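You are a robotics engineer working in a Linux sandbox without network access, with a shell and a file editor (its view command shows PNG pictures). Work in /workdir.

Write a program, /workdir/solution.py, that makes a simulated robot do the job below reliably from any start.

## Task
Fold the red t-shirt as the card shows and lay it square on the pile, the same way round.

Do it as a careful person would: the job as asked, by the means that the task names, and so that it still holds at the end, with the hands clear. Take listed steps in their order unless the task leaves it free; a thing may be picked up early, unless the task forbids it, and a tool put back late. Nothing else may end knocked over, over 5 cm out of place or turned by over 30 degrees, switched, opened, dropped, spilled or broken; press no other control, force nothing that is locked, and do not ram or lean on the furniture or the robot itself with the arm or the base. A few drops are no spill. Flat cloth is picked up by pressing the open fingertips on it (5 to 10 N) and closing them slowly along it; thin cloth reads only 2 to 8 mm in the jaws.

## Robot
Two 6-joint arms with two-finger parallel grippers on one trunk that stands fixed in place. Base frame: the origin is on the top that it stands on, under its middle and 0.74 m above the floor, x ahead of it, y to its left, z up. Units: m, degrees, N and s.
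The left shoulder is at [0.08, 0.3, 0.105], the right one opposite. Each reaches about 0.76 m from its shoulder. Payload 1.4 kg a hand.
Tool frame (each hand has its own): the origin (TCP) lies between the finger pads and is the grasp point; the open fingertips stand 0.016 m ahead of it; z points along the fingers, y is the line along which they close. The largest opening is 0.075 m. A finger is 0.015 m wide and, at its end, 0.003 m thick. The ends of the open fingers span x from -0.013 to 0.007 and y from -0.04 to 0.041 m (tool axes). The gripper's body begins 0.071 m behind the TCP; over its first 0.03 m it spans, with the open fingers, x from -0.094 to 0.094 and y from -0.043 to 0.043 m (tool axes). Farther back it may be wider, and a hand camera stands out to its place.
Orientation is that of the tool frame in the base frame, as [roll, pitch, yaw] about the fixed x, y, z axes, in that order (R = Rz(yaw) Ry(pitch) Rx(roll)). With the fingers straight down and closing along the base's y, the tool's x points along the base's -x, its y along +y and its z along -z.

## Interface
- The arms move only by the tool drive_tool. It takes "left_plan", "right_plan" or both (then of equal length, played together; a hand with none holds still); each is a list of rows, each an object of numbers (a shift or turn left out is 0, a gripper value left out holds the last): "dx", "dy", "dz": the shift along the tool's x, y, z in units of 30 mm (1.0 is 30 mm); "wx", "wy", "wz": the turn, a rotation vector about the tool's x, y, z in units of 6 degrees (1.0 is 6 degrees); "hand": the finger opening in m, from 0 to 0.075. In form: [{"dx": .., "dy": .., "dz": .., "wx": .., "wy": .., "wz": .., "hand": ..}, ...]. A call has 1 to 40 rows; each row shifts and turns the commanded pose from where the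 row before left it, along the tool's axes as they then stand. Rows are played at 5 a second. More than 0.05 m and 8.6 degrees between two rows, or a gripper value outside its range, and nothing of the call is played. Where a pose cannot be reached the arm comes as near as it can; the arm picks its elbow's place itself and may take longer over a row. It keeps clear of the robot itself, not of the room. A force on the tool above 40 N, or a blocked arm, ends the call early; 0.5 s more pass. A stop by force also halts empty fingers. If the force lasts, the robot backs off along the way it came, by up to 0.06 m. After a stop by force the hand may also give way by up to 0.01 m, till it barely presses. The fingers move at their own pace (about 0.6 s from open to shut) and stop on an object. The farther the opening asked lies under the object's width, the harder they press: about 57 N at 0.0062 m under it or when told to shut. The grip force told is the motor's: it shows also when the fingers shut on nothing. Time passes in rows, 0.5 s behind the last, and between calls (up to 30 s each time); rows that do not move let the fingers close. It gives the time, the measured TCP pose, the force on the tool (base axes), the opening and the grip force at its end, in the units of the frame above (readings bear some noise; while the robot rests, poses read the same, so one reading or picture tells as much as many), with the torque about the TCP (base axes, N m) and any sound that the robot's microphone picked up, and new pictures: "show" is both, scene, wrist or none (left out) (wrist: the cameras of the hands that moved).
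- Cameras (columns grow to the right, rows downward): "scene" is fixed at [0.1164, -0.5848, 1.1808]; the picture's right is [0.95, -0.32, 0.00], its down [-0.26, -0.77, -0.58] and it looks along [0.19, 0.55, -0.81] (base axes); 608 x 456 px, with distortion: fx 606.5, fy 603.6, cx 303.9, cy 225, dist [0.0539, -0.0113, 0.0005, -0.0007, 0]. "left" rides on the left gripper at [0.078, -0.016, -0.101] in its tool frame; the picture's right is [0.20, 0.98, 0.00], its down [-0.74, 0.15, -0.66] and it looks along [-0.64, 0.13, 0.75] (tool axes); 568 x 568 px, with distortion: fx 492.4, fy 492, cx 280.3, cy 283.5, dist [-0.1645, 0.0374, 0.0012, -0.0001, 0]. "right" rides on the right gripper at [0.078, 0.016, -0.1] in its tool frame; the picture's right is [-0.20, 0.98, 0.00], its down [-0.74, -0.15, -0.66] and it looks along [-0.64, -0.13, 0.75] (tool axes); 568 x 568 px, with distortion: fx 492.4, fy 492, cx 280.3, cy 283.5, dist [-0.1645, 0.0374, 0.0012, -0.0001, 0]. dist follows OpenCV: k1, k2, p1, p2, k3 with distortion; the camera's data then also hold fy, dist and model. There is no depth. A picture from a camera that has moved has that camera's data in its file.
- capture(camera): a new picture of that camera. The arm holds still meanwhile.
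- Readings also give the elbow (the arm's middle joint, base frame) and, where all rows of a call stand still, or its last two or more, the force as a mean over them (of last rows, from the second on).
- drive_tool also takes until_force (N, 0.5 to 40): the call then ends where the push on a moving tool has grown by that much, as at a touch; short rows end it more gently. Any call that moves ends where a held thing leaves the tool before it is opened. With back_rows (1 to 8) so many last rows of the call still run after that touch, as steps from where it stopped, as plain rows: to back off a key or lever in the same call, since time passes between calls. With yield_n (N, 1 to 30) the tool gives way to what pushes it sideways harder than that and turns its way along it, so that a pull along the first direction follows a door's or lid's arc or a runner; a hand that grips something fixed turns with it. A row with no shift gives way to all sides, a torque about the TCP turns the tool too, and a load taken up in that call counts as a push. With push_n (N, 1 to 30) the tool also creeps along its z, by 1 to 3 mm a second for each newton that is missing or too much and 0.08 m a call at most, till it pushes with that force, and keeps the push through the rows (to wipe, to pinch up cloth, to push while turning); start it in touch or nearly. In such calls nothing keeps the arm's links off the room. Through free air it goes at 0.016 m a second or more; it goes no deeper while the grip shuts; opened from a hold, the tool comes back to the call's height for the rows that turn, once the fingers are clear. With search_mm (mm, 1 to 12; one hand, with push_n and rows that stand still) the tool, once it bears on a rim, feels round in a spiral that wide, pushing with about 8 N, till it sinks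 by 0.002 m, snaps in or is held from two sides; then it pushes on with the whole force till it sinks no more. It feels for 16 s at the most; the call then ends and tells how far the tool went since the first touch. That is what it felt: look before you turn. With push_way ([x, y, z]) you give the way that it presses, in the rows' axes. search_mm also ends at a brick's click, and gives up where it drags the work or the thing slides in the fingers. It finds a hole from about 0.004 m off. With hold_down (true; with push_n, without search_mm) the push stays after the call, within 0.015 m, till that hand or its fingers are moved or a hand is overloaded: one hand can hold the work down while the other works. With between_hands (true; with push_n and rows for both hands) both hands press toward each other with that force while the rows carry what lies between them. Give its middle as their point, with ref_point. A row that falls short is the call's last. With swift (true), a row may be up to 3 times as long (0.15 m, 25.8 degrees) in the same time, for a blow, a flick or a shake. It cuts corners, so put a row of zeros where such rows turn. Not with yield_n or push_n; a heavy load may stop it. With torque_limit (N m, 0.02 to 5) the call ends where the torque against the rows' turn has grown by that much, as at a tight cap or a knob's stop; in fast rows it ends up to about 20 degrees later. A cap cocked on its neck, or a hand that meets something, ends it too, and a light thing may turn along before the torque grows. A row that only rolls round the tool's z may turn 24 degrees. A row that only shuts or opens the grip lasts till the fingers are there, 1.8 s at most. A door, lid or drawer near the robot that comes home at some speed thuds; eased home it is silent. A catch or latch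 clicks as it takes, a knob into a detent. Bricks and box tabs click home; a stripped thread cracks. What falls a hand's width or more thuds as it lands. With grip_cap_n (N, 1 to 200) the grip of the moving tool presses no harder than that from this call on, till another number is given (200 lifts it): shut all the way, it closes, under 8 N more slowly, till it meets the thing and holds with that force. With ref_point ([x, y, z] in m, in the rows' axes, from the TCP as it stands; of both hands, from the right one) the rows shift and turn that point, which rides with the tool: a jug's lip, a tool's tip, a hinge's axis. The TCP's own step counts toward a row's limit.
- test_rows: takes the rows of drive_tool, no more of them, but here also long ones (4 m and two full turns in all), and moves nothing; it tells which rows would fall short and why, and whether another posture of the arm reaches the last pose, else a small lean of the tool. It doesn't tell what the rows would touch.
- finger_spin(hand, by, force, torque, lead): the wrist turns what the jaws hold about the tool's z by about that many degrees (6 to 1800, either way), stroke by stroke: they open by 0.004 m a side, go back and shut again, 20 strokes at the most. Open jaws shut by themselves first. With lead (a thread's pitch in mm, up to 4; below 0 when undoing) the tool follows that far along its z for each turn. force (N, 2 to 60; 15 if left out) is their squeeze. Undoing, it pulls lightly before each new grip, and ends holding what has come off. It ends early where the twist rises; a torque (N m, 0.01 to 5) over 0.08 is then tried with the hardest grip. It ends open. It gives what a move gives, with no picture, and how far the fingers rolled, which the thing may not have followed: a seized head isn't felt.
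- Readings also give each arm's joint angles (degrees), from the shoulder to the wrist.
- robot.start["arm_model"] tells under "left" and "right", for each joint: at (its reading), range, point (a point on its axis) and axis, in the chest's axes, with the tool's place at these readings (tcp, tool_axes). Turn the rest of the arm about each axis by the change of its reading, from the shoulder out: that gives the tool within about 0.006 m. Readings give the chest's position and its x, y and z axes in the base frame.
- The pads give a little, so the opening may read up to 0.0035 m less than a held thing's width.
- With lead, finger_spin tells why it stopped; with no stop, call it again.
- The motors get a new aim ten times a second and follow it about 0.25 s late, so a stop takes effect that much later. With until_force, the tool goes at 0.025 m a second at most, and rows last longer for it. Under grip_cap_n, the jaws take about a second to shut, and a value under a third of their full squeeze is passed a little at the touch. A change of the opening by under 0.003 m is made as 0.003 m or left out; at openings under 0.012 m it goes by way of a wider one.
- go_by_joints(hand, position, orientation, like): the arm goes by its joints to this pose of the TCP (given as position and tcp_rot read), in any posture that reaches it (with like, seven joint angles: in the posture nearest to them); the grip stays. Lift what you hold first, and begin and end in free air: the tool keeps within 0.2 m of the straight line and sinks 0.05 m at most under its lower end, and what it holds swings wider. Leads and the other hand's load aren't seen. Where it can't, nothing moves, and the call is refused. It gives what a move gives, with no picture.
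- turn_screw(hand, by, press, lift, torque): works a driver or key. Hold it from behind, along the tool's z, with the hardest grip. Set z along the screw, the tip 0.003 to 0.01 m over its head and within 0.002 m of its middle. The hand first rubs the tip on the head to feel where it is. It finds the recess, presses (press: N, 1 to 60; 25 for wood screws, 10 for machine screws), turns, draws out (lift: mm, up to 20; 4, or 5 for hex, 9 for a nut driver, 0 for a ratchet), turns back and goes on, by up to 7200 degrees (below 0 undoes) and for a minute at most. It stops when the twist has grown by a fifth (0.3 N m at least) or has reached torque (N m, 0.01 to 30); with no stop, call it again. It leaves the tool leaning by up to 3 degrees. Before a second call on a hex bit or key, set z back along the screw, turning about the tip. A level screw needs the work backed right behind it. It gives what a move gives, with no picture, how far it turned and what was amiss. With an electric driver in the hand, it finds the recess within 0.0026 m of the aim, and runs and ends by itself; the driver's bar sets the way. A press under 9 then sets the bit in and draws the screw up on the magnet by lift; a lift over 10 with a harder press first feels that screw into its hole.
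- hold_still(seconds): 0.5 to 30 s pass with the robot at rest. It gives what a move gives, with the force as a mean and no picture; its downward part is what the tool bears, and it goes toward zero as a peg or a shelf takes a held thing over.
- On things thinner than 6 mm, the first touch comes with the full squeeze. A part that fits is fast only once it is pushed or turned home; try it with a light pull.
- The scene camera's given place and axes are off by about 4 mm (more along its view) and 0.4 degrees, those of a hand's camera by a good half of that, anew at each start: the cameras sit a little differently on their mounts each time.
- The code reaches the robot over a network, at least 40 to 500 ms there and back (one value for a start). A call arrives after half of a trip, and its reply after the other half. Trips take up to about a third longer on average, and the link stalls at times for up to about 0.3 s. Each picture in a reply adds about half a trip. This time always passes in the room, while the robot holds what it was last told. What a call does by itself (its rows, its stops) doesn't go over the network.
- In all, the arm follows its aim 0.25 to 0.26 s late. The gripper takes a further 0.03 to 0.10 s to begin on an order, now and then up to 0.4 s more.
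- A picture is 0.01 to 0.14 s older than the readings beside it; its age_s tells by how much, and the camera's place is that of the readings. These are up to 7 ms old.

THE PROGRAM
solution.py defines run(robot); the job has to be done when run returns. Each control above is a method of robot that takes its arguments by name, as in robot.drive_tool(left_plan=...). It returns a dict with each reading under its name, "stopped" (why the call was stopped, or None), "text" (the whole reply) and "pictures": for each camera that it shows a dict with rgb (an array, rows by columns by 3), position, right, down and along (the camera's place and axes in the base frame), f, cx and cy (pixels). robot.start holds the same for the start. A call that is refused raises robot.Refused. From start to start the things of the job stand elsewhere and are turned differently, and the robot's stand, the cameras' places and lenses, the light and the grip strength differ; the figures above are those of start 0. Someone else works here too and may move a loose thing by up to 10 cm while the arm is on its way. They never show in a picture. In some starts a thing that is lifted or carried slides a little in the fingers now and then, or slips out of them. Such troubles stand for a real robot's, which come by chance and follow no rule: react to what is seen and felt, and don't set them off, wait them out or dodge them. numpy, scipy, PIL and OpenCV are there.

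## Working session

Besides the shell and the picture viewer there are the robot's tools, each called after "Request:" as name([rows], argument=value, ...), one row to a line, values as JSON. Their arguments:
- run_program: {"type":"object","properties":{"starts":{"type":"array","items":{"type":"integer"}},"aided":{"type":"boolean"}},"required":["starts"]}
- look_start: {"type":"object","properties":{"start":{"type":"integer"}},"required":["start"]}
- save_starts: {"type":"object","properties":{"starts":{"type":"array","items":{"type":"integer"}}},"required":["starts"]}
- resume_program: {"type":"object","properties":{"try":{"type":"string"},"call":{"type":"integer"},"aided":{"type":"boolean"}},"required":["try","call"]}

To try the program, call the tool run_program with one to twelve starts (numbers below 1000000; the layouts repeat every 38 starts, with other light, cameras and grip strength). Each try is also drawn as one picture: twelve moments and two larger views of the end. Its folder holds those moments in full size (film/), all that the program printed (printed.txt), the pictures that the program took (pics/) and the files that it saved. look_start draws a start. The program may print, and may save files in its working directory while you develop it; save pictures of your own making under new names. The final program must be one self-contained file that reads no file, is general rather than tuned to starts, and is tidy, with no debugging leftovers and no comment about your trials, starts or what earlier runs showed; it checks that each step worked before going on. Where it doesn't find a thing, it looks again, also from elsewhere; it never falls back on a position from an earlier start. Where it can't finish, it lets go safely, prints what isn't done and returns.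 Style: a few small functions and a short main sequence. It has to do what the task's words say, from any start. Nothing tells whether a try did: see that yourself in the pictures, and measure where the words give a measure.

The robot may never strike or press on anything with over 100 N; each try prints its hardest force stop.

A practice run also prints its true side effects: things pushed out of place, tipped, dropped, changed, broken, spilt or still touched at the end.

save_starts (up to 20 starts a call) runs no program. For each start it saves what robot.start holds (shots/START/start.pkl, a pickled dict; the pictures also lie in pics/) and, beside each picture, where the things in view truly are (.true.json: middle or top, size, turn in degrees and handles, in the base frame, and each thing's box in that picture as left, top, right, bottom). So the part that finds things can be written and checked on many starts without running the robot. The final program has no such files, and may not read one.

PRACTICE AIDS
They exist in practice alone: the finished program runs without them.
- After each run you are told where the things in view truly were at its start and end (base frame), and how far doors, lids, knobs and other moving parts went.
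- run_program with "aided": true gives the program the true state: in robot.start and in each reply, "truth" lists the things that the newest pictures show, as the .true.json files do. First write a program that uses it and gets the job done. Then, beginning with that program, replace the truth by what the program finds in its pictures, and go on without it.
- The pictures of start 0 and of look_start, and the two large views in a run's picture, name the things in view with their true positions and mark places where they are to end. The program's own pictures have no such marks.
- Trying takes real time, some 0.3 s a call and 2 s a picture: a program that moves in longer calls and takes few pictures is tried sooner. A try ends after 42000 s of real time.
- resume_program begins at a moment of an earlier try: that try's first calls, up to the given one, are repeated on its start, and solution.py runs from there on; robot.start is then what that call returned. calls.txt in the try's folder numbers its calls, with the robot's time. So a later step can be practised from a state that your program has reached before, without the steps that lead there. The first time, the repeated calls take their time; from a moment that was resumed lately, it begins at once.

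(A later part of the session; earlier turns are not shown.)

View /workdir/tmp/t.png

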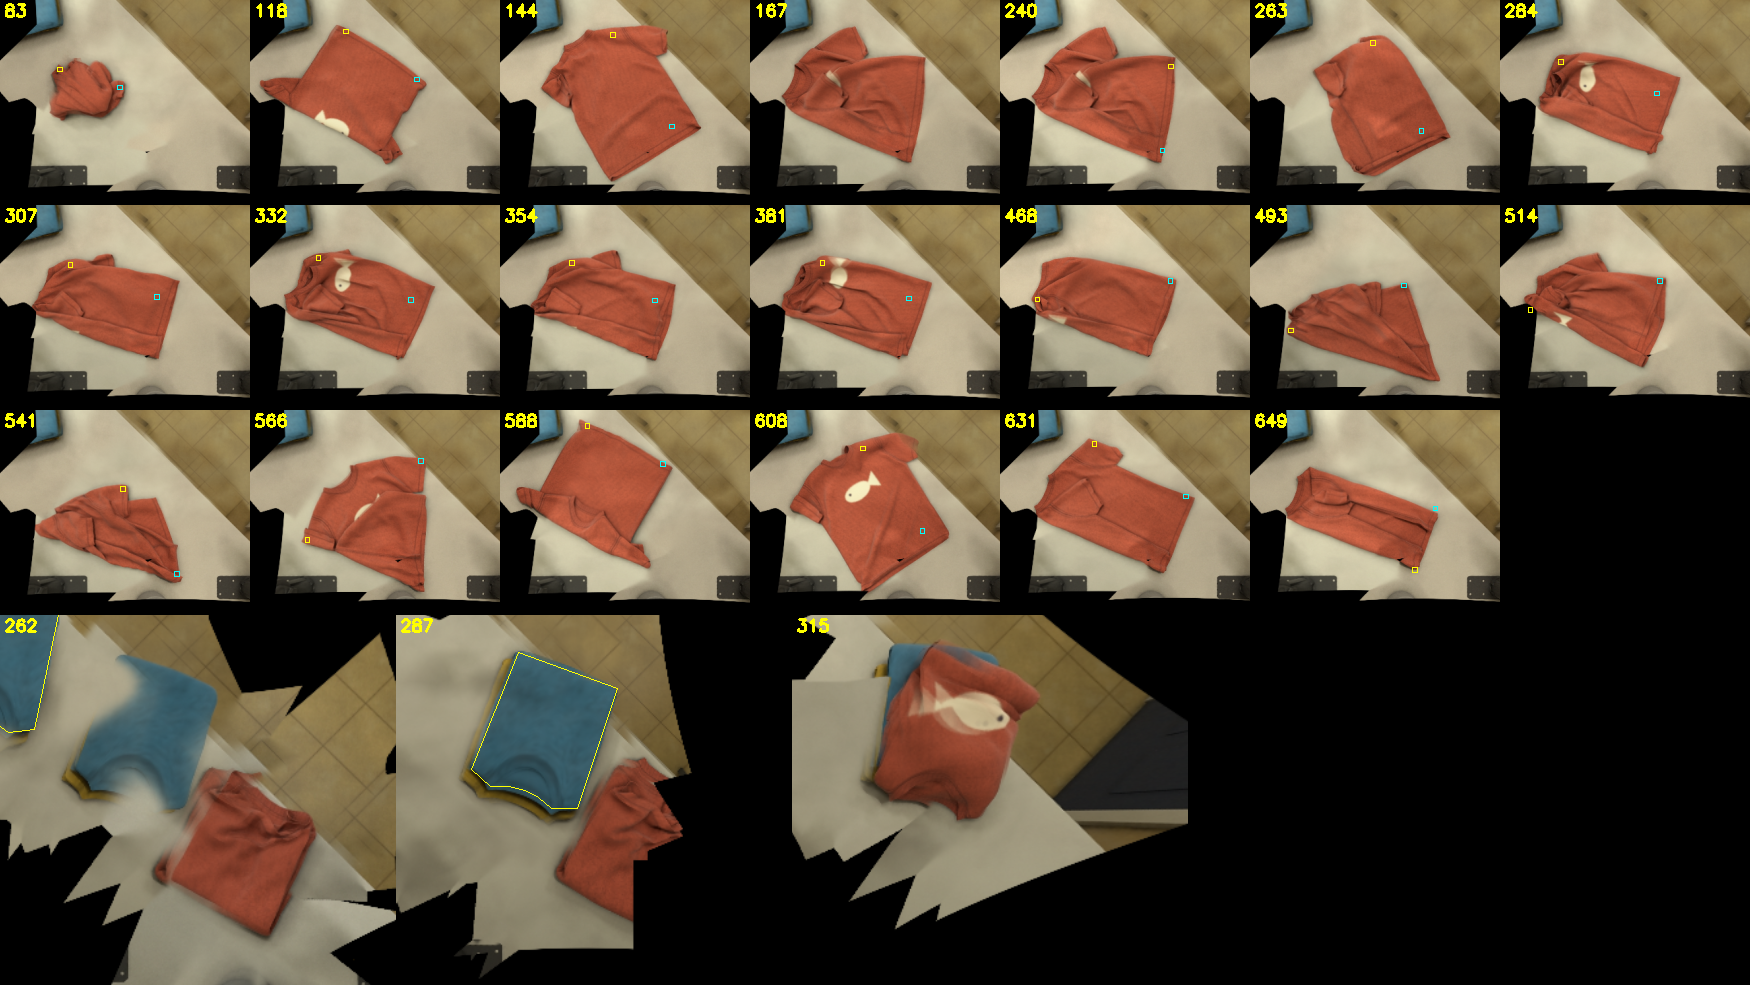

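```bash
cd /workdir/dev; wc -l parts/*.py; cat parts/h_job.py
```

```text
  399 parts/a_base.py
  127 parts/b_cal.py
  182 parts/c_see.py
  125 parts/d_room.py
  205 parts/e_plan.py
  400 parts/f_shirt.py
  215 parts/g_moves.py
  277 parts/h_job.py
 1930 total
# ----------------------------------------------------------------------------------------------------- the job

def far_corners(room, shirt, trail, by_hem):
    """The two corners of the shirt that are most likely its cuffs, and the directions in which they point.

    In a heap they lie far apart, away from the collar, which sticks out most. After a lay by the hem they stick
    out sideways. After any other lay, one is the corner that trailed and the other lies farthest from it.
    """
    points, outward, angles = shirt.tips()
    if len(points) < 3:
        (points, outward), angles = along(shirt.rim, 0.05), 0
    apart = norm(points[:, None] - points)
    doubt = room.crowding(points[:, None], 0.015) / 30 + angles / 1500
    worth = -least_strain(np.stack(np.broadcast_arrays(points[:, None], points), 2)[:, :, None]) / 300 - (apart < 0.1)
    if not trail.any():
        doubt += apart[at(depth_in(shirt.depth > 0.05), points).argmin()] < 0.08
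    elif by_hem:
        doubt += dot(points - shirt.centre, trail) < -0.03
    else:
        worth[(dot(points, trail) + worth.max(1) - doubt).argmax()] += 1
    both = list(np.unravel_index((worth + apart - doubt - doubt[:, None]).argmax(), worth.shape))
    return points[both], outward[both]


def lay_by_corners(arms, room, shirt, by_hem):
    corners, outward = far_corners(room, shirt, arms.trail, by_hem)
    order = left_first(corners[None])
    grips, yaw = (corners - 0.013 * outward)[order], bearing(outward)[order]
    hang_and_lay(arms, room, shirt, grips, yaw, open_lay(room, grips, yaw), opening=0.04, slack=45, lag=0.025)


def lay_by_hem(arms, room, shirt, corners):
    """Takes little cloth, with the fingers turned so that the hem's very edge is taut: else the hem rolls over."""
    corners = corners[left_first(corners[None])]
    across = bearing(corners[0] - corners[1])
    side = np.sign(wrap(bearing(shirt.centre - corners[1]) - across))
    inward, yaw = toward(across + 90 * side), across + side * np.array([-15, 15])
    grips = np.array([shirt.edge(point, inward) + 0.006 * inward
                      for point in narrowed(corners, norm(corners[0] - corners[1]) - 0.05)])
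    hang_and_lay(arms, room, shirt, grips, yaw, flat_lay(room, grips, yaw), opening=0.04)


def spread_out(arms, room):
    """Hangs the shirt from far corners until its hem shows, and lays it flat by the hem."""
    hem_lays = tries = 0
    for _ in range(14):
        shirt, tries = survey(arms, room), tries + 1
        frame = hem_lays and flat_frame(shirt)
        if frame:
            return shirt, *frame
        hem = hem_corners(shirt, arms.trail) if hem_lays < 2 and tries < 3 else None
        with may_miss(arms, Failed):
            if hem is not None:
                lay_by_hem(arms, room, shirt, hem)
            elif tries < 5:
                lay_by_corners(arms, room, shirt, hem_lays > 0)
            else:
                heap_up(arms, room, shirt, CELLS[shirt.depth > 0.015], 0)
            hem_lays, tries = 0 if hem is None else hem_lays + 1, 0
    raise Failed("the shirt would not lie flat")


def lay_over(arms, room, shirt, pose, line, side):
    """Hangs the shirt from the line of a side fold and lays it on its other face, with that side folded in."""
    inward = toward(pose[2] + np.array([180, 0]))[::side]
    edge = np.array([shirt.edge(point, way) for point, way in zip(put(pose, line), inward)])
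    grips = edge + np.array([[0.02], [HEM_GRIP]])[::side] * inward
    lay = put(room.strips[side][1], laying_sideways(side))
    hang_and_lay(arms, room, shirt, grips, pose[2], lay, opening=(0.036, 0.045)[::side])


@persistent
def turn_flat_shirt(arms, room):
    """Spreads the shirt and turns it over once; returns the side that is folded in and whether it is face down."""
    shirt, pose, hem = spread_out(arms, room)
    side = min(room.strips, key=lambda s: room.strips[s][0] + first_cost(room, put(pose, fold_line(hem, s))))
    lay_over(arms, room, shirt, pose, fold_line(hem, side), side)
    return side, shows_print(shirt)


def fold_sides(arms, room, side, face_down):
    """Turns the shirt over till it is face down with one side folded in well, then folds in the other side."""
    for _ in range(5):
        shirt = survey(arms, room)
        pose, middle = half_frame(shirt, side)
        face_down = face_down and not shows_print(shirt)
        with may_miss(arms):
            if face_down and abs(middle) < 0.02 and is_even(shirt, pose, side):
                return fold_second_side(arms, room, shirt, pose, side, np.clip(middle, 0, 0.008))
            border = shirt.border(pose, -side, [HEM_GRIP - LENGTH])[0]
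            lay_over(arms, room, shirt, pose, fold_line(-LENGTH, side, border, middle), side)
            face_down = not face_down
    raise Failed("the first side would not fold in evenly")


def fold_second_side(arms, room, shirt, pose, side, wider):
    """Folds the hem's corner and the sleeve over; returns the pose of the strip."""
    hem = shirt.extreme(pose, (-1, -side), x=(-1, -0.3)) + vec(0.018)
    cuff = shirt.extreme(pose, (0.3, -side), x=(-0.25, 1)) + vec(-0.018, side * 0.01)
    fold = np.array([vec(0, -side * y) for y in (min(STRIP, -side * hem[1] - 0.058), STRIP + wider)])

    def land(points):
        return put(pose, local(pose, points) * [1, -1, 1] + 2 * fold + 0.008 * UP)

    fold_over(arms, room, shirt, put(pose, [hem, cuff]), toward(pose[2] + 90 * side), land, 0.1, 0.9)
    return shifted(pose, 0, -side * wider / 2)


@persistent
def fold_hem(arms, room, near):
    """Folds the hem up to the collar; returns the pose of the packet."""
    shirt = survey(arms, room, 0.006)
    xs = np.linspace(0.03 - LENGTH, -0.05, 10)
    left, right = shirt.border(near, 1, xs), shirt.border(near, -1, xs)
    slope, offset = np.polyfit(xs, (left - right) / 2, 1)
    strip = shifted(near, 0, offset, np.degrees(slope))
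    if np.abs(local(strip, shirt.rim)[:, 1]).max() > STRIP + 0.022 or (left + right).min() < 2 * STRIP - 0.05:
        raise Failed("the sides are not folded in straight")
    corners = np.array([shirt.extreme(strip, (-1, side)) - vec(0, 0.02 * side) for side in (1, -1)])
    top = shirt.extreme(strip, (1, 0))[0]
    crease = top - PILE_SIZE[0] - 0.013
    land = put(strip, (corners - corners.mean(0)) * [0, 1, 0] + vec(2 * crease - corners[:, 0].mean() - BITE, 0, 0.02))
    fold_over(arms, room, shirt, put(strip, corners), toward(strip[2]), lambda _: land, 0.13, 0.45, range(-40, 41, 20))
    return shifted(strip, top - PILE_SIZE[0] / 2)


def bring(arms, room, look, plan_move, near, goal, within):
    """Slides the packet or the pile until it lies within (distance, angle) of the goal; returns its pose."""
    for _ in range(9):
        shape, near, _ = look(arms, room, near)
        if look is not find_packet:
            room.pile = near
        there = norm(level(near - goal)) < within[0] and abs(wrap(near[2] - goal[2])) < within[1]
        move = None if there else plan_move(room, near, goal)
        if move is None:
            return near
        with may_miss(arms, Failed):
            press_on(arms, shape, move.path, move.opening, move.force)
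            if look is not find_packet:
                room.home, room.pile = room.own_place(), move.end
            slide(arms, move.path, move.force)
            near = move.end
    raise Failed("a folded shirt would not slide into place")


@persistent
def turn_over(arms, room, near):
    """Lifts the packet by its fold and lays it on the pile, on its other face. It hangs a little beyond the hands."""
    views = overhead_views(arms, room, find_pile(arms, room, room.pile)[1], PILE_TOP)
    room.pile = pile_frame(Shape(views, is_blue, 0.035, doubt=1))
    room.keep_off(room.pile)
    shirt, pose, size = find_packet(arms, room, near)
    fold = [shirt.edge(put(pose, vec(-size[0] / 2, y)), toward(pose[2])) for y in (FLIP_GRIP, -FLIP_GRIP)]
    pose = shifted(pose, local(pose, np.mean(fold, 0))[0] + PILE_SIZE[0] / 2)
    aim = shifted(room.pile, *-room.drift - vec(0.01 * toward(room.pile[2])[0]))
    path = plan_flip(room, put(pose, FLIP_LIFT), put(aim, FLIP_LAY))
    pinch(arms, shirt, path, 0.062, 8)
    for first, last, speed in ((2, 7, 0.12), (7, 9, 0.1), (9, -2, 0.1)):
        carry(arms, path, first, last, speed)
    let_go(arms, path, 0.032)


def pat_smooth(arms, room, shirt, pose, allowed):
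    """Pats the shirt down where it stands higher above the pile than allowed; returns whether it did anywhere."""
    cells = put(pose, np.stack(np.meshgrid(np.arange(-0.12, 0.12, 0.001), np.arange(-0.1, 0.1, 0.001)), -1))
    heights, sure = relief(shirt.views, cells, PILE_TOP + np.arange(0, 0.06, 0.002))
    heights = cv2.GaussianBlur((heights - PILE_TOP) * (sure > 0.2) * (shirt.inside(cells) > 0.012), (0, 0), 3)
    for pats in range(5):
        if heights.max() < allowed:
            return pats > 0
        bump = cells.reshape(-1, 3)[heights.argmax()]
        heights[norm(cells - bump) < 0.04] = 0
        path = plan_either(room, bump + (PILE_TOP + np.array([[0.012], [0.013]])) * UP, np.full(2, pose[2] + 90), 0, 0)
        with may_miss(arms):
            press_on(arms, shirt, path, 0.03, 0)
            arms.go(path.step(0, speed=0.15))
            arms.park()
    return True


def smooth_and_check(arms, room, pose, tolerance):
    for allowed in (0.031, 0.035, None):
        shirt = Shape(overhead_views(arms, room, pose, STACK_TOP), is_red, STACK_TOP, doubt=9)
        if not (allowed and pat_smooth(arms, room, shirt, pose, allowed)):
            return check_neat(shirt, pose, tolerance)


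def stack(arms, room, packet, tolerance):
    """Draws the pile within reach of both hands and turns the packet over onto it."""
    room.pile = find_pile(arms, room, room.pile)[1]
    for _ in range(3):
        spot, dock = flip_places(room, packet)
        packet = bring(arms, room, find_packet, plan_slide, packet, spot, (0.02, 10))
        room.keep_off(packet)
        pile = bring(arms, room, find_pile, plan_tow, room.pile, dock, (0.03, 180))
        if abs(wrap(pile - dock)[2]) < 15 and too_near(packet, pile) < 30:
            break
    turn_over(arms, room, packet)
    shirt, pose, size = find_packet(arms, room, room.pile, PILE_TOP)
    room.drift = room.drift + 0.5 * vec(*local(room.pile, pose)[:2], wrap(pose[2] - room.pile[2]))
    check_covers(shirt, pose, size)
    smooth_and_check(arms, room, pose, tolerance)


def push_home(arms, room):
    """Pushes the pile back to its place, aiming a little past it since its lowest shirt lags."""
    room.keep_off()
    goal = room.home + 0.01 * unit(level(room.home - room.pile))
    pose = bring(arms, room, find_stack, plan_push, room.pile, goal, (0.015, 12))
    if norm(local(goal, pose)) > 0.04 or abs(wrap(pose[2] - goal[2])) > 25:
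        raise Failed("the pile is not back in its place")
    pat_smooth(arms, room, *find_stack(arms, room, pose)[:2], 0.033)


def take_off_pile(arms, room):
    """Lays the shirt on the table, if any of it lies on the pile."""
    for _ in range(4):
        room.keep_off(room.pile)
        shirt = find(arms, room, close_views(arms, room, vec(*room.pile[:2], PILE_TOP), 3), is_red, PILE_TOP)
        depth = np.minimum(shirt.depth, -beyond(room.pile, PILE_SIZE, CELLS))
        if depth.max() < 0.015:
            return
        with may_miss(arms):
            heap_up(arms, room, shirt, CELLS[depth >= min(depth.max(), 0.05)], PILE_TOP)
    raise Failed("the shirt would not come off the pile")


def prepare(arms):
    """Calibrates the arms, charts the room, draws the pile aside if it is in the way, and chooses where to work."""
    if arms.room:
        take_off_pile(arms, arms.room)
    arms.park()
    room = arms.room = Room(*calibrate(arms), earlier=arms.room)
    room.pile = find_pile(arms, room, room.pile)[1]
    room.keep_off()
    bring(arms, room, find_pile, plan_tow, room.pile, out_of_the_way(room), (0.03, 180))
    room.keep_off(room.pile)
    room.strips = {side: strip_place(room, side) for side in (1, -1)}
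    return room


def fold_and_stack(arms, tolerance):
    room = prepare(arms)
    side, face_down = turn_flat_shirt(arms, room)
    strip = fold_sides(arms, room, side, face_down)
    packet = fold_hem(arms, room, strip)
    stack(arms, room, packet, tolerance)
    if room.home is not None:
        push_home(arms, room)


def put_pile_back(arms, room):
    take_off_pile(arms, room)
    room.keep_off()
    bring(arms, room, find_pile, plan_tow, room.pile, room.home, (0.025, 180))


def succeeds(job, arms, *known):
    """Whether a job gets done; where it doesn't, the hands let go."""
    try:
        job(arms, *known)
        return True
    except Failed as trouble:
        print("Letting go:", trouble)
        put_down(arms)
        return False


def run(robot):
    arms = Arms(robot)
    if any(succeeds(fold_and_stack, arms, tolerance) for tolerance in TOLERANCES):
        print("The shirt is folded and lies on the pile.")
        return
    print("Not done: the shirt does not lie neatly folded on the pile.")
    room = arms.room
    if room and room.home is not None and not any(succeeds(job, arms, room) for job in (push_home, put_pile_back)):
        print("Not done: the pile is not back in its place.")
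```

```bash
cd /workdir/dev; cat parts/a_base.py parts/d_room.py
```

```text
"""Fold the red t-shirt as the card shows and lay it square on the pile, the same way round.

Units are metres and degrees. A pose on the table is (x, y, angle). A shirt's frame has its origin in the middle
of the neck line and its x axis from the hem to the collar; a folded shirt's origin is its middle.
"""
import re
from contextlib import contextmanager, suppress
from dataclasses import dataclass

import cv2
import numpy as np
from scipy import ndimage
from scipy.spatial import cKDTree
from scipy.spatial.transform import Rotation

UP = np.array([0, 0, 1.0])
# For each attempt, by how much the shirt's size and edges may differ from the pile's. The last is the task's limit.
TOLERANCES = np.linspace(0.02, 0.025, 7)


class Failed(Exception):
    """A step did not leave the shirt as it should."""


class Missed(Failed):
    """A step did not get hold of the shirt, which still lies as it did."""


# ---------------------------------------------------------------------------------------------------- geometry

def vec(x, y=0.0, z=0.0):
    return np.array([x, y, z], float)


def dot(a, b):
    return (a * b).sum(-1)


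def norm(v):
    return np.linalg.norm(v, axis=-1)


def unit(v):
    return v / np.maximum(norm(v), 1e-9)[..., None]


def level(v):
    return v * [1, 1, 0]


def wrap(angle):
    return (angle + 180) % 360 - 180


def toward(angle):
    a = np.radians(angle)
    return np.stack([np.cos(a), np.sin(a), np.zeros_like(a)], -1)


def bearing(v):
    return np.degrees(np.arctan2(v[..., 1], v[..., 0]))


def turn(axis, angle=1.0):
    v = np.asarray(axis) * np.radians(angle)[..., None]
    return Rotation.from_rotvec(v.reshape(-1, 3)).as_matrix().reshape(v.shape[:-1] + (3, 3))


def put(pose, points):
    """Points given in the frame of a pose (or of many poses), in the base frame."""
    p = np.asarray(points, float)
    g = np.reshape(pose, np.shape(pose)[:-1] + (1,) * (p.ndim - 1) + (3,))
    c, s = np.cos(np.radians(g[..., 2])), np.sin(np.radians(g[..., 2]))
    x, y = g[..., 0] + c * p[..., 0] - s * p[..., 1], g[..., 1] + s * p[..., 0] + c * p[..., 1]
    return np.stack([x, y, 0 * x + (p[..., 2] if p.shape[-1] == 3 else 0)], -1)


def local(pose, points):
    """Points of the base frame, in the frame of a pose."""
    return put((0, 0, -pose[2]), points[..., :2] - pose[:2])


def shifted(pose, x, y=0.0, angle=0.0):
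    return np.r_[put(pose, (x, y))[:2], wrap(pose[2] + angle)]


def off_line(p, a, b):
    """Distance of p from the segment ab."""
    d = b - a
    return norm(p - a - d * np.clip(dot(p - a, d) / (dot(d, d) + 1e-9), 0, 1)[..., None])


def excess(x, scale):
    """A cost that is nil up to zero and rises steeply past scale."""
    return (np.maximum(x, 0) / scale) ** 3


def grid(*axes):
    return np.stack(np.meshgrid(*axes), -1).reshape(-1, len(axes)).astype(float)


# -------------------------------------------------------------------------------------------------- kinematics

HANDS = ("left", "right")
SIDE = {"left": 1, "right": -1}
BASE = {hand: vec(0.06, 0.3 * SIDE[hand], 0.105) for hand in HANDS}
UPPER_ARM, FOREARM, CRANK = 0.264, 0.2522, 13.76
LOW, HIGH = np.array([-145, -37, 14, -88, -88, -118.0]), np.array([145, 118, 175, 88, 88, 118.0])
TIP = vec(-0.003, 0, 0.016)
HAND_BALLS = np.array([(0, y, -0.016, 0.015) for y in (-0.025, 0.025)]
                      + [(-0.007, y, -0.056, 0.025) for y in (-0.025, 0.025)]
                      + [(x, y, -0.101, 0.02) for x in (-0.075, -0.027, 0.023, 0.081) for y in (-0.025, 0.025)]
                      + [(0.085, 0, -0.121, 0.03), (-0.041, 0, -0.141, 0.035), (-0.041, 0, -0.181, 0.035)])
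RADII = np.array([0.02, 0.02, 0.027, 0.027] + [0.02] * 4 + [0.016] * 4 + [0.025, 0.033, 0.037]
                 + [0.04, 0.035, 0.05, 0.042, 0.04, 0.04, 0.042, 0.056, 0.04, 0.04, 0.042, 0.055, 0.045])


def tool(yaw, tilt=0.0):
    """Orientation with the fingers down, closing across yaw and tilted toward it."""
    return turn(UP, yaw) @ turn([0, -1, 0], tilt) @ np.diag([-1.0, 1, -1])


def chain(hand, q):
    """Fingertip place, tool axes, and (shoulder, elbow, forearm end, wrist, wrist axis, elbow axis)."""
    out, across = toward(q[..., 0]), toward(q[..., 0] + 90)
    _, lift, bend, pitch, swing, roll = np.moveaxis(np.radians(q), -1, 0)[..., None]

    def link(angle):
        return np.sin(angle) * out + np.cos(angle) * UP

    slope = lift + bend + pitch
    shoulder = BASE[hand] + 0.02 * out
    elbow = shoulder + UPPER_ARM * link(lift)
    end = elbow + FOREARM * link(lift + bend - np.radians(CRANK))
    wrist, normal = end + 0.075 * link(slope), link(slope + np.pi / 2)
    z = np.cos(swing) * link(slope) + np.sin(swing) * across
    x = np.cos(roll) * normal + np.sin(roll) * np.cross(z, normal)
    axes = np.stack([x, np.cross(z, x), z], -1)
    return wrist + 0.181 * z + 0.041 * x, axes, (shoulder, elbow, end, wrist, normal, across)


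def joints_for(hand, tip, axes, offset=0.0, counted=6):
    """Joint angles for a fingertip pose, and the margin of the counted joints to the arm's limits."""
    x, z = axes[..., 0], axes[..., 2]
    wrist = tip - 0.181 * z - 0.041 * x - BASE[hand]
    out, across = toward(bearing(wrist)), toward(bearing(wrist) + 90)
    slope = (np.arctan2(dot(z, out), z[..., 2]) + 0.4 * np.pi) % (2 * np.pi) - 0.4 * np.pi
    normal = np.cos(slope)[..., None] * out - np.sin(slope)[..., None] * UP
    u, v = dot(wrist, out) - 0.02 - 0.075 * np.sin(slope), wrist[..., 2] - 0.075 * np.cos(slope)
    knee = np.arccos(np.clip((u * u + v * v - UPPER_ARM ** 2 - FOREARM ** 2) / (2 * UPPER_ARM * FOREARM), -1, 1))
    lift = np.arctan2(u, v) - np.arctan2(FOREARM * np.sin(knee), UPPER_ARM + FOREARM * np.cos(knee))
    bend = knee + np.radians(CRANK)
    swing = np.arcsin(np.clip(dot(z, across), -1, 1))
    roll = np.arctan2(dot(np.cross(normal, x), z), dot(normal, x))
    q = np.degrees(np.stack([np.radians(bearing(wrist)), lift, bend, slope - lift - bend, swing, roll], -1))
    margin = np.minimum(q - offset - LOW, HIGH - q + offset)[..., :counted].min(-1)
    return q, np.minimum(margin, (UPPER_ARM + FOREARM - np.hypot(u, v)) * 500)


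def reach(hand, tip, axes, offset=0.0):
    """Joint angles for a pose, with the tool tilted no more than the arm needs."""
    tilts = np.array(sorted(np.arange(-40, 125.0), key=abs))
    q, margin = joints_for(hand, tip, turn(unit(np.cross(tip - BASE[hand], UP)), tilts) @ axes, offset, 5)
    return np.clip(q[np.argmax(np.minimum(margin, 4) - np.abs(tilts) / 20)], LOW + offset + 2, HIGH + offset - 2)


def balls(hand, q):
    """Centres of the balls (see RADII) that cover the hand and the arm."""
    tip, axes, (shoulder, elbow, end, wrist, normal, _) = chain(hand, q)
    arm = ([wrist - 0.065 * normal, wrist - 0.05 * normal + (end - wrist) * 2 / 3]
           + [end + (elbow - end) * f for f in np.linspace(0, 1, 6)]
           + [shoulder + (elbow - shoulder) * f for f in (0.75, 0.5, 0.25, 0)] + [BASE[hand] - 0.06 * UP + 0 * tip])
    held = tip[..., None, :] + HAND_BALLS[:, :3] @ np.swapaxes(axes, -1, -2)
    return np.concatenate([held, np.stack(arm, -2)], -2).astype(np.float32)


def gap(a, b):
    """Clearance between the balls of the two arms."""
    a, b = a[..., :26, :], b[..., :26, :]
    square = dot(a, a)[..., None] + dot(b, b)[..., None, :] - 2 * a @ np.swapaxes(b, -1, -2)
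    return (np.sqrt(np.abs(square)) - RADII[:26, None] - RADII[:26]).min((-1, -2))


def own_gap(b):
    """Clearance of an arm's balls from the trunk, the arms' feet and its own upper arm."""
    x, y, z = b[..., 0], np.abs(b[..., 1]), b[..., 2]
    trunk = np.minimum(np.hypot(x, y) - 0.016, np.sqrt(x * x + y * y + (z - 0.02) ** 2) - 0.066) - RADII
    feet = np.sqrt((x - 0.06) ** 2 + (y - np.clip(y, 0.23, 0.37)) ** 2 + z * z) - 0.056 - RADII
    arm = norm(b[..., :15, None, :] - b[..., None, -5:, :]) - RADII[:15, None] - RADII[-5:]
    return np.min([trunk.min(-1), feet[..., :15].min(-1), arm.min((-1, -2))], 0)


def levers(hand, q, back=0.0):
    """Each joint's lever for a downward force at the fingertips, or a little back from them."""
    tip, axes, (shoulder, elbow, end, wrist, normal, across) = chain(hand, q)
    pivots = ((shoulder, UP), (shoulder, across), (elbow, across), (end, across), (wrist, -normal), (wrist, axes[:, 2]))
    point = tip + (wrist + 0.06 * axes[:, 2] - tip) * back
    return np.array([dot(np.cross(point - origin, -UP), axis) for origin, axis in pivots])


def sag(hand, q):
    """How far the joints give under the hand's weight, unseen by their motors."""
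    return levers(hand, q, 1.0) * [0, 1.8 * np.sin(np.radians(q[0])) ** 2, 0, 3.6, 10.8, 0]


def posed(hand, q, errors):
    """True fingertip pose at the read joint angles q."""
    tip, axes, _ = chain(hand, q + errors[:6] + sag(hand, q))
    return tip + vec(*errors[12:]), axes


# ------------------------------------------------------------------------------------------------------ motion

FRICTION = np.array([0.4, 0.9, 0.6, 0.6, 0.55, 0.45])
PLAY = np.array([0.14, 0.03, 0.03, 0.05, 0.07, 0.11])
STIFFNESS = np.array([80, 80, 80, 30, 10, 10.0])
PARKED = np.array([0, -35, 110, 75, 0, 0.0])


@dataclass
class Step:
    """goals gives each hand joint angles, a (tip, axes) pair to go to in a line, or None to stay.

    opening is one for all of these hands, or one for each.
    """
    goals: dict
    opening: float = None
    speed: float = 0.25
    spin: float = 80
    rows: int = 0
    press: float = 0


class Arms:
    """Drives both arms to true poses, making up for the joints' friction, give and calibration errors.

    trail points from where the hands last let go of the shirt to where its free end lies; it is zero for a heap.
    """

    def __init__(self, robot):
        self.robot, self.reply, self.room, self.adrift, self.trail = robot, robot.start, None, set(), vec(0)
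        self.q, self.sent, self.way, self.push, self.optics = {}, {}, {}, {}, {}
        self.errors = {hand: np.zeros(14) for hand in HANDS}
        for hand in HANDS:
            self.sync(hand)

    def read(self, hand):
        return (np.delete(self.reply[hand + "_joint angles"], 2) - [0, 0, 0, 0, 90, 0]) * signs(hand)

    def sync(self, hand):
        self.q[hand], self.way[hand], self.push[hand] = self.read(hand), np.zeros(6), 0.0
        self.sent[hand] = chain(hand, self.q[hand])[:2]

    def angles(self, hand):
        return self.read(hand) - PLAY * self.way[hand]

    def pose(self, hand):
        return posed(hand, self.angles(hand), self.errors[hand])

    def span(self):
        return norm(self.pose("left")[0] - self.pose("right")[0])

    def holds(self, hand):
        return 0.001 < self.reply[hand + "_opening"] < 0.018

    def solve(self, hand, tip, axes):
        q = reach(hand, tip - vec(*self.errors[hand][12:]), axes, self.errors[hand][:6])
        return q - self.errors[hand][:6] - sag(hand, q)

    def path(self, hand, goal):
        """Joint angles as a function of the share of the way to the goal."""
        q = self.q[hand]
        if not isinstance(goal, tuple):
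            return lambda share: q + (np.clip(goal, LOW + 1, HIGH - 1) - q) * share
        tip, axes = posed(hand, q, self.errors[hand])
        end = posed(hand, self.solve(hand, *goal), self.errors[hand])[1]
        swing = Rotation.from_matrix(end @ axes.T).as_rotvec(degrees=True)
        return lambda share: self.solve(hand, tip + (goal[0] - tip) * share, turn(swing, share) @ axes)

    def command(self, hand, q):
        """The pose to command so that the joints come to rest at q."""
        give = np.degrees(self.push[hand] * levers(hand, q) / STIFFNESS)
        return chain(hand, q + FRICTION * self.way[hand] + give)[:2]

    def aims(self, step, hands):
        """Yields, row by row, the pose and the opening that each hand is told during a step."""
        paths = {hand: self.path(hand, goal) for hand, goal in step.goals.items() if goal is not None}
        count = max([step.rows or rows_needed(hand, path, step) for hand, path in paths.items()], default=1)
        openings = dict(zip(step.goals, np.broadcast_to(step.opening, len(step.goals))))
        for i in range(count):
            for hand, path in paths.items():
                q = path((i + 1) / count)
                self.way[hand] = np.clip(self.way[hand] + (q - self.q[hand]) / 0.7, -1, 1)
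                self.push[hand] += (step.press - self.push[hand]) / (count - i)
                self.q[hand] = q
            yield {hand: (*self.command(hand, self.q[hand]), openings.pop(hand, None)) for hand in hands}

    def give_up(self, trouble):
        for hand in HANDS:
            self.sync(hand)
        self.adrift = set(HANDS)
        raise Failed(trouble)

    def play(self, aims, show):
        """Plays aims in one call, which a row that falls short ends; returns how many were played."""
        plans = {hand + "_plan": rows_for(self.sent[hand], [aim[hand] for aim in aims]) for hand in aims[0]}
        swift = any(too_long(row) for rows in plans.values() for row in rows)
        try:
            self.reply = self.robot.drive_tool(**plans, swift=swift, show=show)
        except self.robot.Refused as refusal:
            self.give_up(str(refusal))
        if self.reply["stopped"]:
            self.give_up(self.reply["stopped"])
        short = dict(re.findall(r"(left|right) hand out of reach.*?row (\d+)", self.reply["text"]))
        played = min(map(int, short.values()), default=len(aims))
        for hand, aim in aims[played - 1].items():
            self.sent[hand] = self.command(hand, self.read(hand)) if hand in short else aim[:2]
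        self.adrift.update(short)
        return played

    def go(self, *steps, show="none"):
        """Plays the steps; raises Failed if the arms did not get to their end."""
        hands = [hand for hand in HANDS if any(hand in step.goals for step in steps)]
        aims = [aim for step in steps for aim in self.aims(step, hands)]
        while aims:
            aims = aims[self.play(aims[:40], show):]
        if any(norm(chain(hand, self.q[hand])[0] - self.sent[hand][0]) > 0.05 for hand in self.adrift):
            self.give_up("a pose was out of reach")

    def anchor(self, hand):
        """Sets the hand's command anew, as rows only shift it."""
        tip, axes = self.sent[hand]
        like = np.insert(self.q[hand] * signs(hand) + [0, 0, 0, 0, 90, 0], 2, 0)
        with suppress(self.robot.Refused):
            self.reply = self.robot.go_by_joints(
                hand=hand, position=(tip - axes @ TIP).tolist(), like=like.tolist(),
                orientation=Rotation.from_matrix(axes).as_euler("xyz", degrees=True).tolist())
            self.adrift.remove(hand)

    def travel(self, goals, opening=None, show="none"):
        """Goes to joint angles, round the things of the room once that is known."""
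        vias = [detours(self.room, self.q, goals)] if self.room else []
        self.go(*[Step(stage, opening) for stage in vias + [goals]], show=show)

    def park(self, hands=HANDS):
        self.travel(dict.fromkeys(hands, PARKED), 0.075)
        for hand in sorted(self.adrift.intersection(hands)):
            self.anchor(hand)

    def view(self, hand):
        """The hand's newest picture with the camera's true place."""
        picture = self.reply["pictures"][hand]
        tip, axes = chain(hand, self.read(hand))[:2]
        camera = np.array([picture["right"], picture["down"], picture["along"]]).T
        return self.placed({**picture, "hand": hand, "q": self.angles(hand),
                            "mount": (axes.T @ (picture["position"] - tip), axes.T @ camera)})

    def placed(self, view):
        eye, axes = camera_pose(view, self.errors[view["hand"]])
        return {**view, "eye": eye, "axes": axes, **self.optics.get(view["hand"], {})}

    def tour(self, hand, postures):
        """Takes a picture at each posture and parks the arm again."""
        views = []
        for q in postures:
            self.travel({hand: q}, show="wrist")
            views.append(self.view(hand))
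        self.park([hand])
        return views


def signs(hand):
    return np.array([-SIDE[hand], 1, 1, 1, SIDE[hand], -SIDE[hand]])


def rows_for(start, aims):
    """The rows of drive_tool that take a hand's command from its start through the aims."""
    rows = []
    for (tip, axes, *_), (new_tip, new_axes, opening) in zip([start] + aims, aims):
        shift = axes.T @ (new_tip - new_axes @ TIP - tip) + TIP
        numbers = np.r_[shift / 0.03, Rotation.from_matrix(axes.T @ new_axes).as_rotvec(degrees=True) / 6]
        rows.append(dict(zip(("dx", "dy", "dz", "wx", "wy", "wz"), numbers.tolist())))
        if opening is not None:
            rows[-1]["hand"] = float(opening)
    return rows


def rows_needed(hand, path, step):
    tips, axes, _ = chain(hand, np.array([path(share) for share in np.linspace(0, 1, 7)]))
    turns = np.degrees(Rotation.from_matrix(np.swapaxes(axes[:-1], 1, 2) @ axes[1:]).magnitude())
    seconds = 6 * max(norm(np.diff(tips, axis=0)).max() / step.speed, turns.max() / step.spin)
    return max(1, int(np.ceil(5 * seconds - 1e-6)))


def too_long(row):
    """Whether a row needs drive_tool's swift mode."""
    return bool(norm([row["dx"], row["dy"], row["dz"]]) > 1.65 or norm([row["wx"], row["wy"], row["wz"]]) > 1.41)


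# -------------------------------------------------------------------------------------------------------- room

PILE_SIZE, PILE_FACE = (0.22, 0.18), (0.21, 0.172)
PILE_TOP, STACK_TOP, LOW_THING, CARD_HEIGHT, CARD_WIDTH = 0.042, 0.064, 0.09, 0.27, 0.45
PILE_OUTLINE = [(-0.104, 0.081), (-0.104, -0.081), (0.09, -0.087), (0.104, -0.05), (0.095, -0.025), (0.092, 0),
                (0.095, 0.025), (0.104, 0.05), (0.09, 0.087), (-0.104, 0.081)]
FEET = (norm(CELLS) < 0.05) | ((CELLS[..., 0] < 0.1) & (np.abs(np.abs(CELLS[..., 1]) - 0.3) < 0.1))


def cloud(views, pairs):
    """The places in space of the matched spots."""
    points = []
    for i, j, a, b in pairs:
        a, b, base = unit(a @ views[i]["axes"].T), unit(b @ views[j]["axes"].T), views[j]["eye"] - views[i]["eye"]
        normal = np.cross(a, b)
        sine = norm(normal) + 1e-9
        far_a, far_b = [dot(np.cross(base, ray), normal) / sine ** 2 for ray in (b, a)]
        good = (np.abs(normal @ base) < 0.004 * far_a * sine) & (sine > 0.08) & (far_a > 0.1) & (far_b > 0.1)
        points.append(views[i]["eye"] + a[good] * far_a[good, None])
    points = np.concatenate(points)
    return points[cKDTree(points).query_ball_point(points, 0.025, return_length=True) > 7]


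def table_test(views, shirt):
    """A test for the colour that the table has round the shirt, in each hand's camera."""
    ring, colour = (-0.07 < shirt.depth) & (shirt.depth < -0.03), {}
    for hand in HANDS:
        charts = [from_above(view, np.dstack([*tints(view, 2), view["unhidden"] & ~is_red(view)]), 0)[ring]
                  for view in views if view["hand"] == hand]
        colour[hand] = np.median(np.concatenate([chart[chart[:, 3] > 0.99, :3] for chart in charts]), 0)

    def is_table(view):
        red, blue, green = [tint - usual for tint, usual in zip(tints(view, 2), colour[view["hand"]])]
        return (np.abs(red) < 0.15) & (np.abs(blue) < 0.25) & (green > -1.0)

    return is_table


def card_heights(points):
    """A chart of the standing card, a tent whose front is the steep plane that most points lie on."""
    points = points[points[:, 2] < CARD_HEIGHT]
    if len(points) < 50:
        return np.zeros(CELLS.shape[:2])
    a, b, c = points[np.random.default_rng(0).integers(len(points), size=(3, 300))]
    normals = unit(np.cross(b - a, c - a))
    on = (np.abs(normals @ points.T - dot(normals, a)[:, None]) < 0.008) & (np.abs(np.abs(normals[:, 2:]) - 0.35) < 0.2)
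    front = points[on[on.sum(1).argmax()] & (norm(points - np.median(points, 0)) < 0.33)]
    if len(front) < 50:
        return np.zeros(CELLS.shape[:2])
    normal = np.linalg.svd(front - front.mean(0), full_matrices=False)[2][-1]
    normal *= np.sign(normal[2])
    run = normal[2] / norm(normal[:2])
    foot = np.r_[(front.mean(0) + unit(level(normal)) * run * front[:, 2].mean())[:2], bearing(-normal)]
    left, right = np.percentile(local(foot, front)[:, 1], [0.5, 99.5]) + [-0.035, 0.035]
    if local(foot, vec(0))[1] < 0:
        right = max(right, left + CARD_WIDTH)
    else:
        left = min(left, right - CARD_WIDTH)
    x, y, _ = np.moveaxis(local(foot, CELLS), -1, 0)
    heights = np.clip(CARD_HEIGHT - (np.abs(x - CARD_HEIGHT * run) - 0.01) / run, 0, CARD_HEIGHT)
    return heights * ((left < y) & (y < right))


class Room:
    """Charts of the distance to anything but free table (clear), to the card, and to all that stands there.

    pile is the pile's pose as last known; home is where it belongs, once it has been slid away from there.
    doubted is where a shirt lay when it last seemed to have been moved. drift is how far from its aim the shirt has
    tended to land on the pile.
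    """

    def __init__(self, views, pairs, earlier):
        shirt, blue = Shape(views, is_red, 0.01, doubt=0.2), Shape(views, is_blue, 0.02, doubt=1)
        yes, no = votes(views, table_test(views, shirt), 0)
        points = cloud(views, pairs)
        card = card_heights(points[(points[:, 2] > 0.01) & (at(shirt.depth, points) < -0.03)])
        covered = (np.maximum(shirt.depth, blue.depth) > -0.03) & (earlier is None or earlier.free)
        free = ((yes > no + 0.5) | covered) & (card == 0) & ~FEET
        self.free = largest(stout(free, 0.02), shirt.mask + 1e-6)
        hull = cv2.convexHull(cv2.findNonZero(self.free.astype(np.uint8)))
        table = cv2.fillPoly(np.zeros(FEET.shape, np.uint8), [hull], 1) > 0
        things = table & ~self.free & (no > 1) & (depth_in(FEET) < -0.03) & (depth_in(card > 0) < -0.02)
        self.fixed = np.maximum(card, LOW_THING * stout(things & (blue.depth < -0.06), 0.015))
        self.from_card = -depth_in(card > 0) if card.any() else np.ones(FEET.shape)
        self.pile, self.home, self.doubted = np.r_[blue.centre[:2], 0], earlier and earlier.home, vec(0)
        self.drift = earlier.drift if earlier else vec(0)
        self.keep_off(self.pile)

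    def own_place(self):
        return self.pile if self.home is None else self.home

    def keep_off(self, *poses):
        """Charts folded shirts at these poses."""
        under = np.zeros(self.free.shape, bool)
        for pose in poses:
            under |= beyond(pose, PILE_SIZE, CELLS) < 0.015
        height = np.maximum(self.fixed, PILE_TOP * under)[::5, ::5, None]
        self.space = ndimage.distance_transform_edt(height <= 5 * CELL * np.arange(45), 5 * CELL)
        self.clear, self.from_things = depth_in(self.free & ~under), -depth_in(FEET | under | (self.fixed > 0))

    def crowding(self, points, margin):
        """Cost of points that have less than margin of free table round them, summed over the last axis."""
        return ((np.clip(margin - at(self.clear, points), 0, 0.12) / 0.025) ** 2).sum(-1)

    def distance(self, points):
        """How far points in space are from what stands on the table."""
        cells = np.rint((points * [-1, -1, 1] + [CORNER, CORNER, 0]) / (5 * CELL)).astype(int)
        return self.space[tuple(np.moveaxis(np.clip(cells, 0, np.array(self.space.shape) - 1), -1, 0))]

    def brushing(self, tips):
        """Cost of fingertips coming near a thing, or of the cloth that hangs from them passing near the card."""
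        cost = excess(0.085 - at(self.from_card, tips), 0.03) + excess(0.06 - self.distance(tips), 0.015)
        return np.minimum(cost, 60)

    def open_spot(self):
        """The roomiest place on the table that lies well within reach."""
        spots = grid(np.arange(0.2, 0.42, 0.01), np.arange(-0.2, 0.2, 0.01), [0])
        return spots[at(self.clear, spots).argmax()]

    def clearance(self, centres):
        """How far the balls of a hand, without its fingers, and of its arm stay from the table and what is on it."""
        centres = centres[..., 4:24, :]
        return (np.minimum(self.distance(centres), centres[..., 2]) - RADII[4:24]).min(-1)
```

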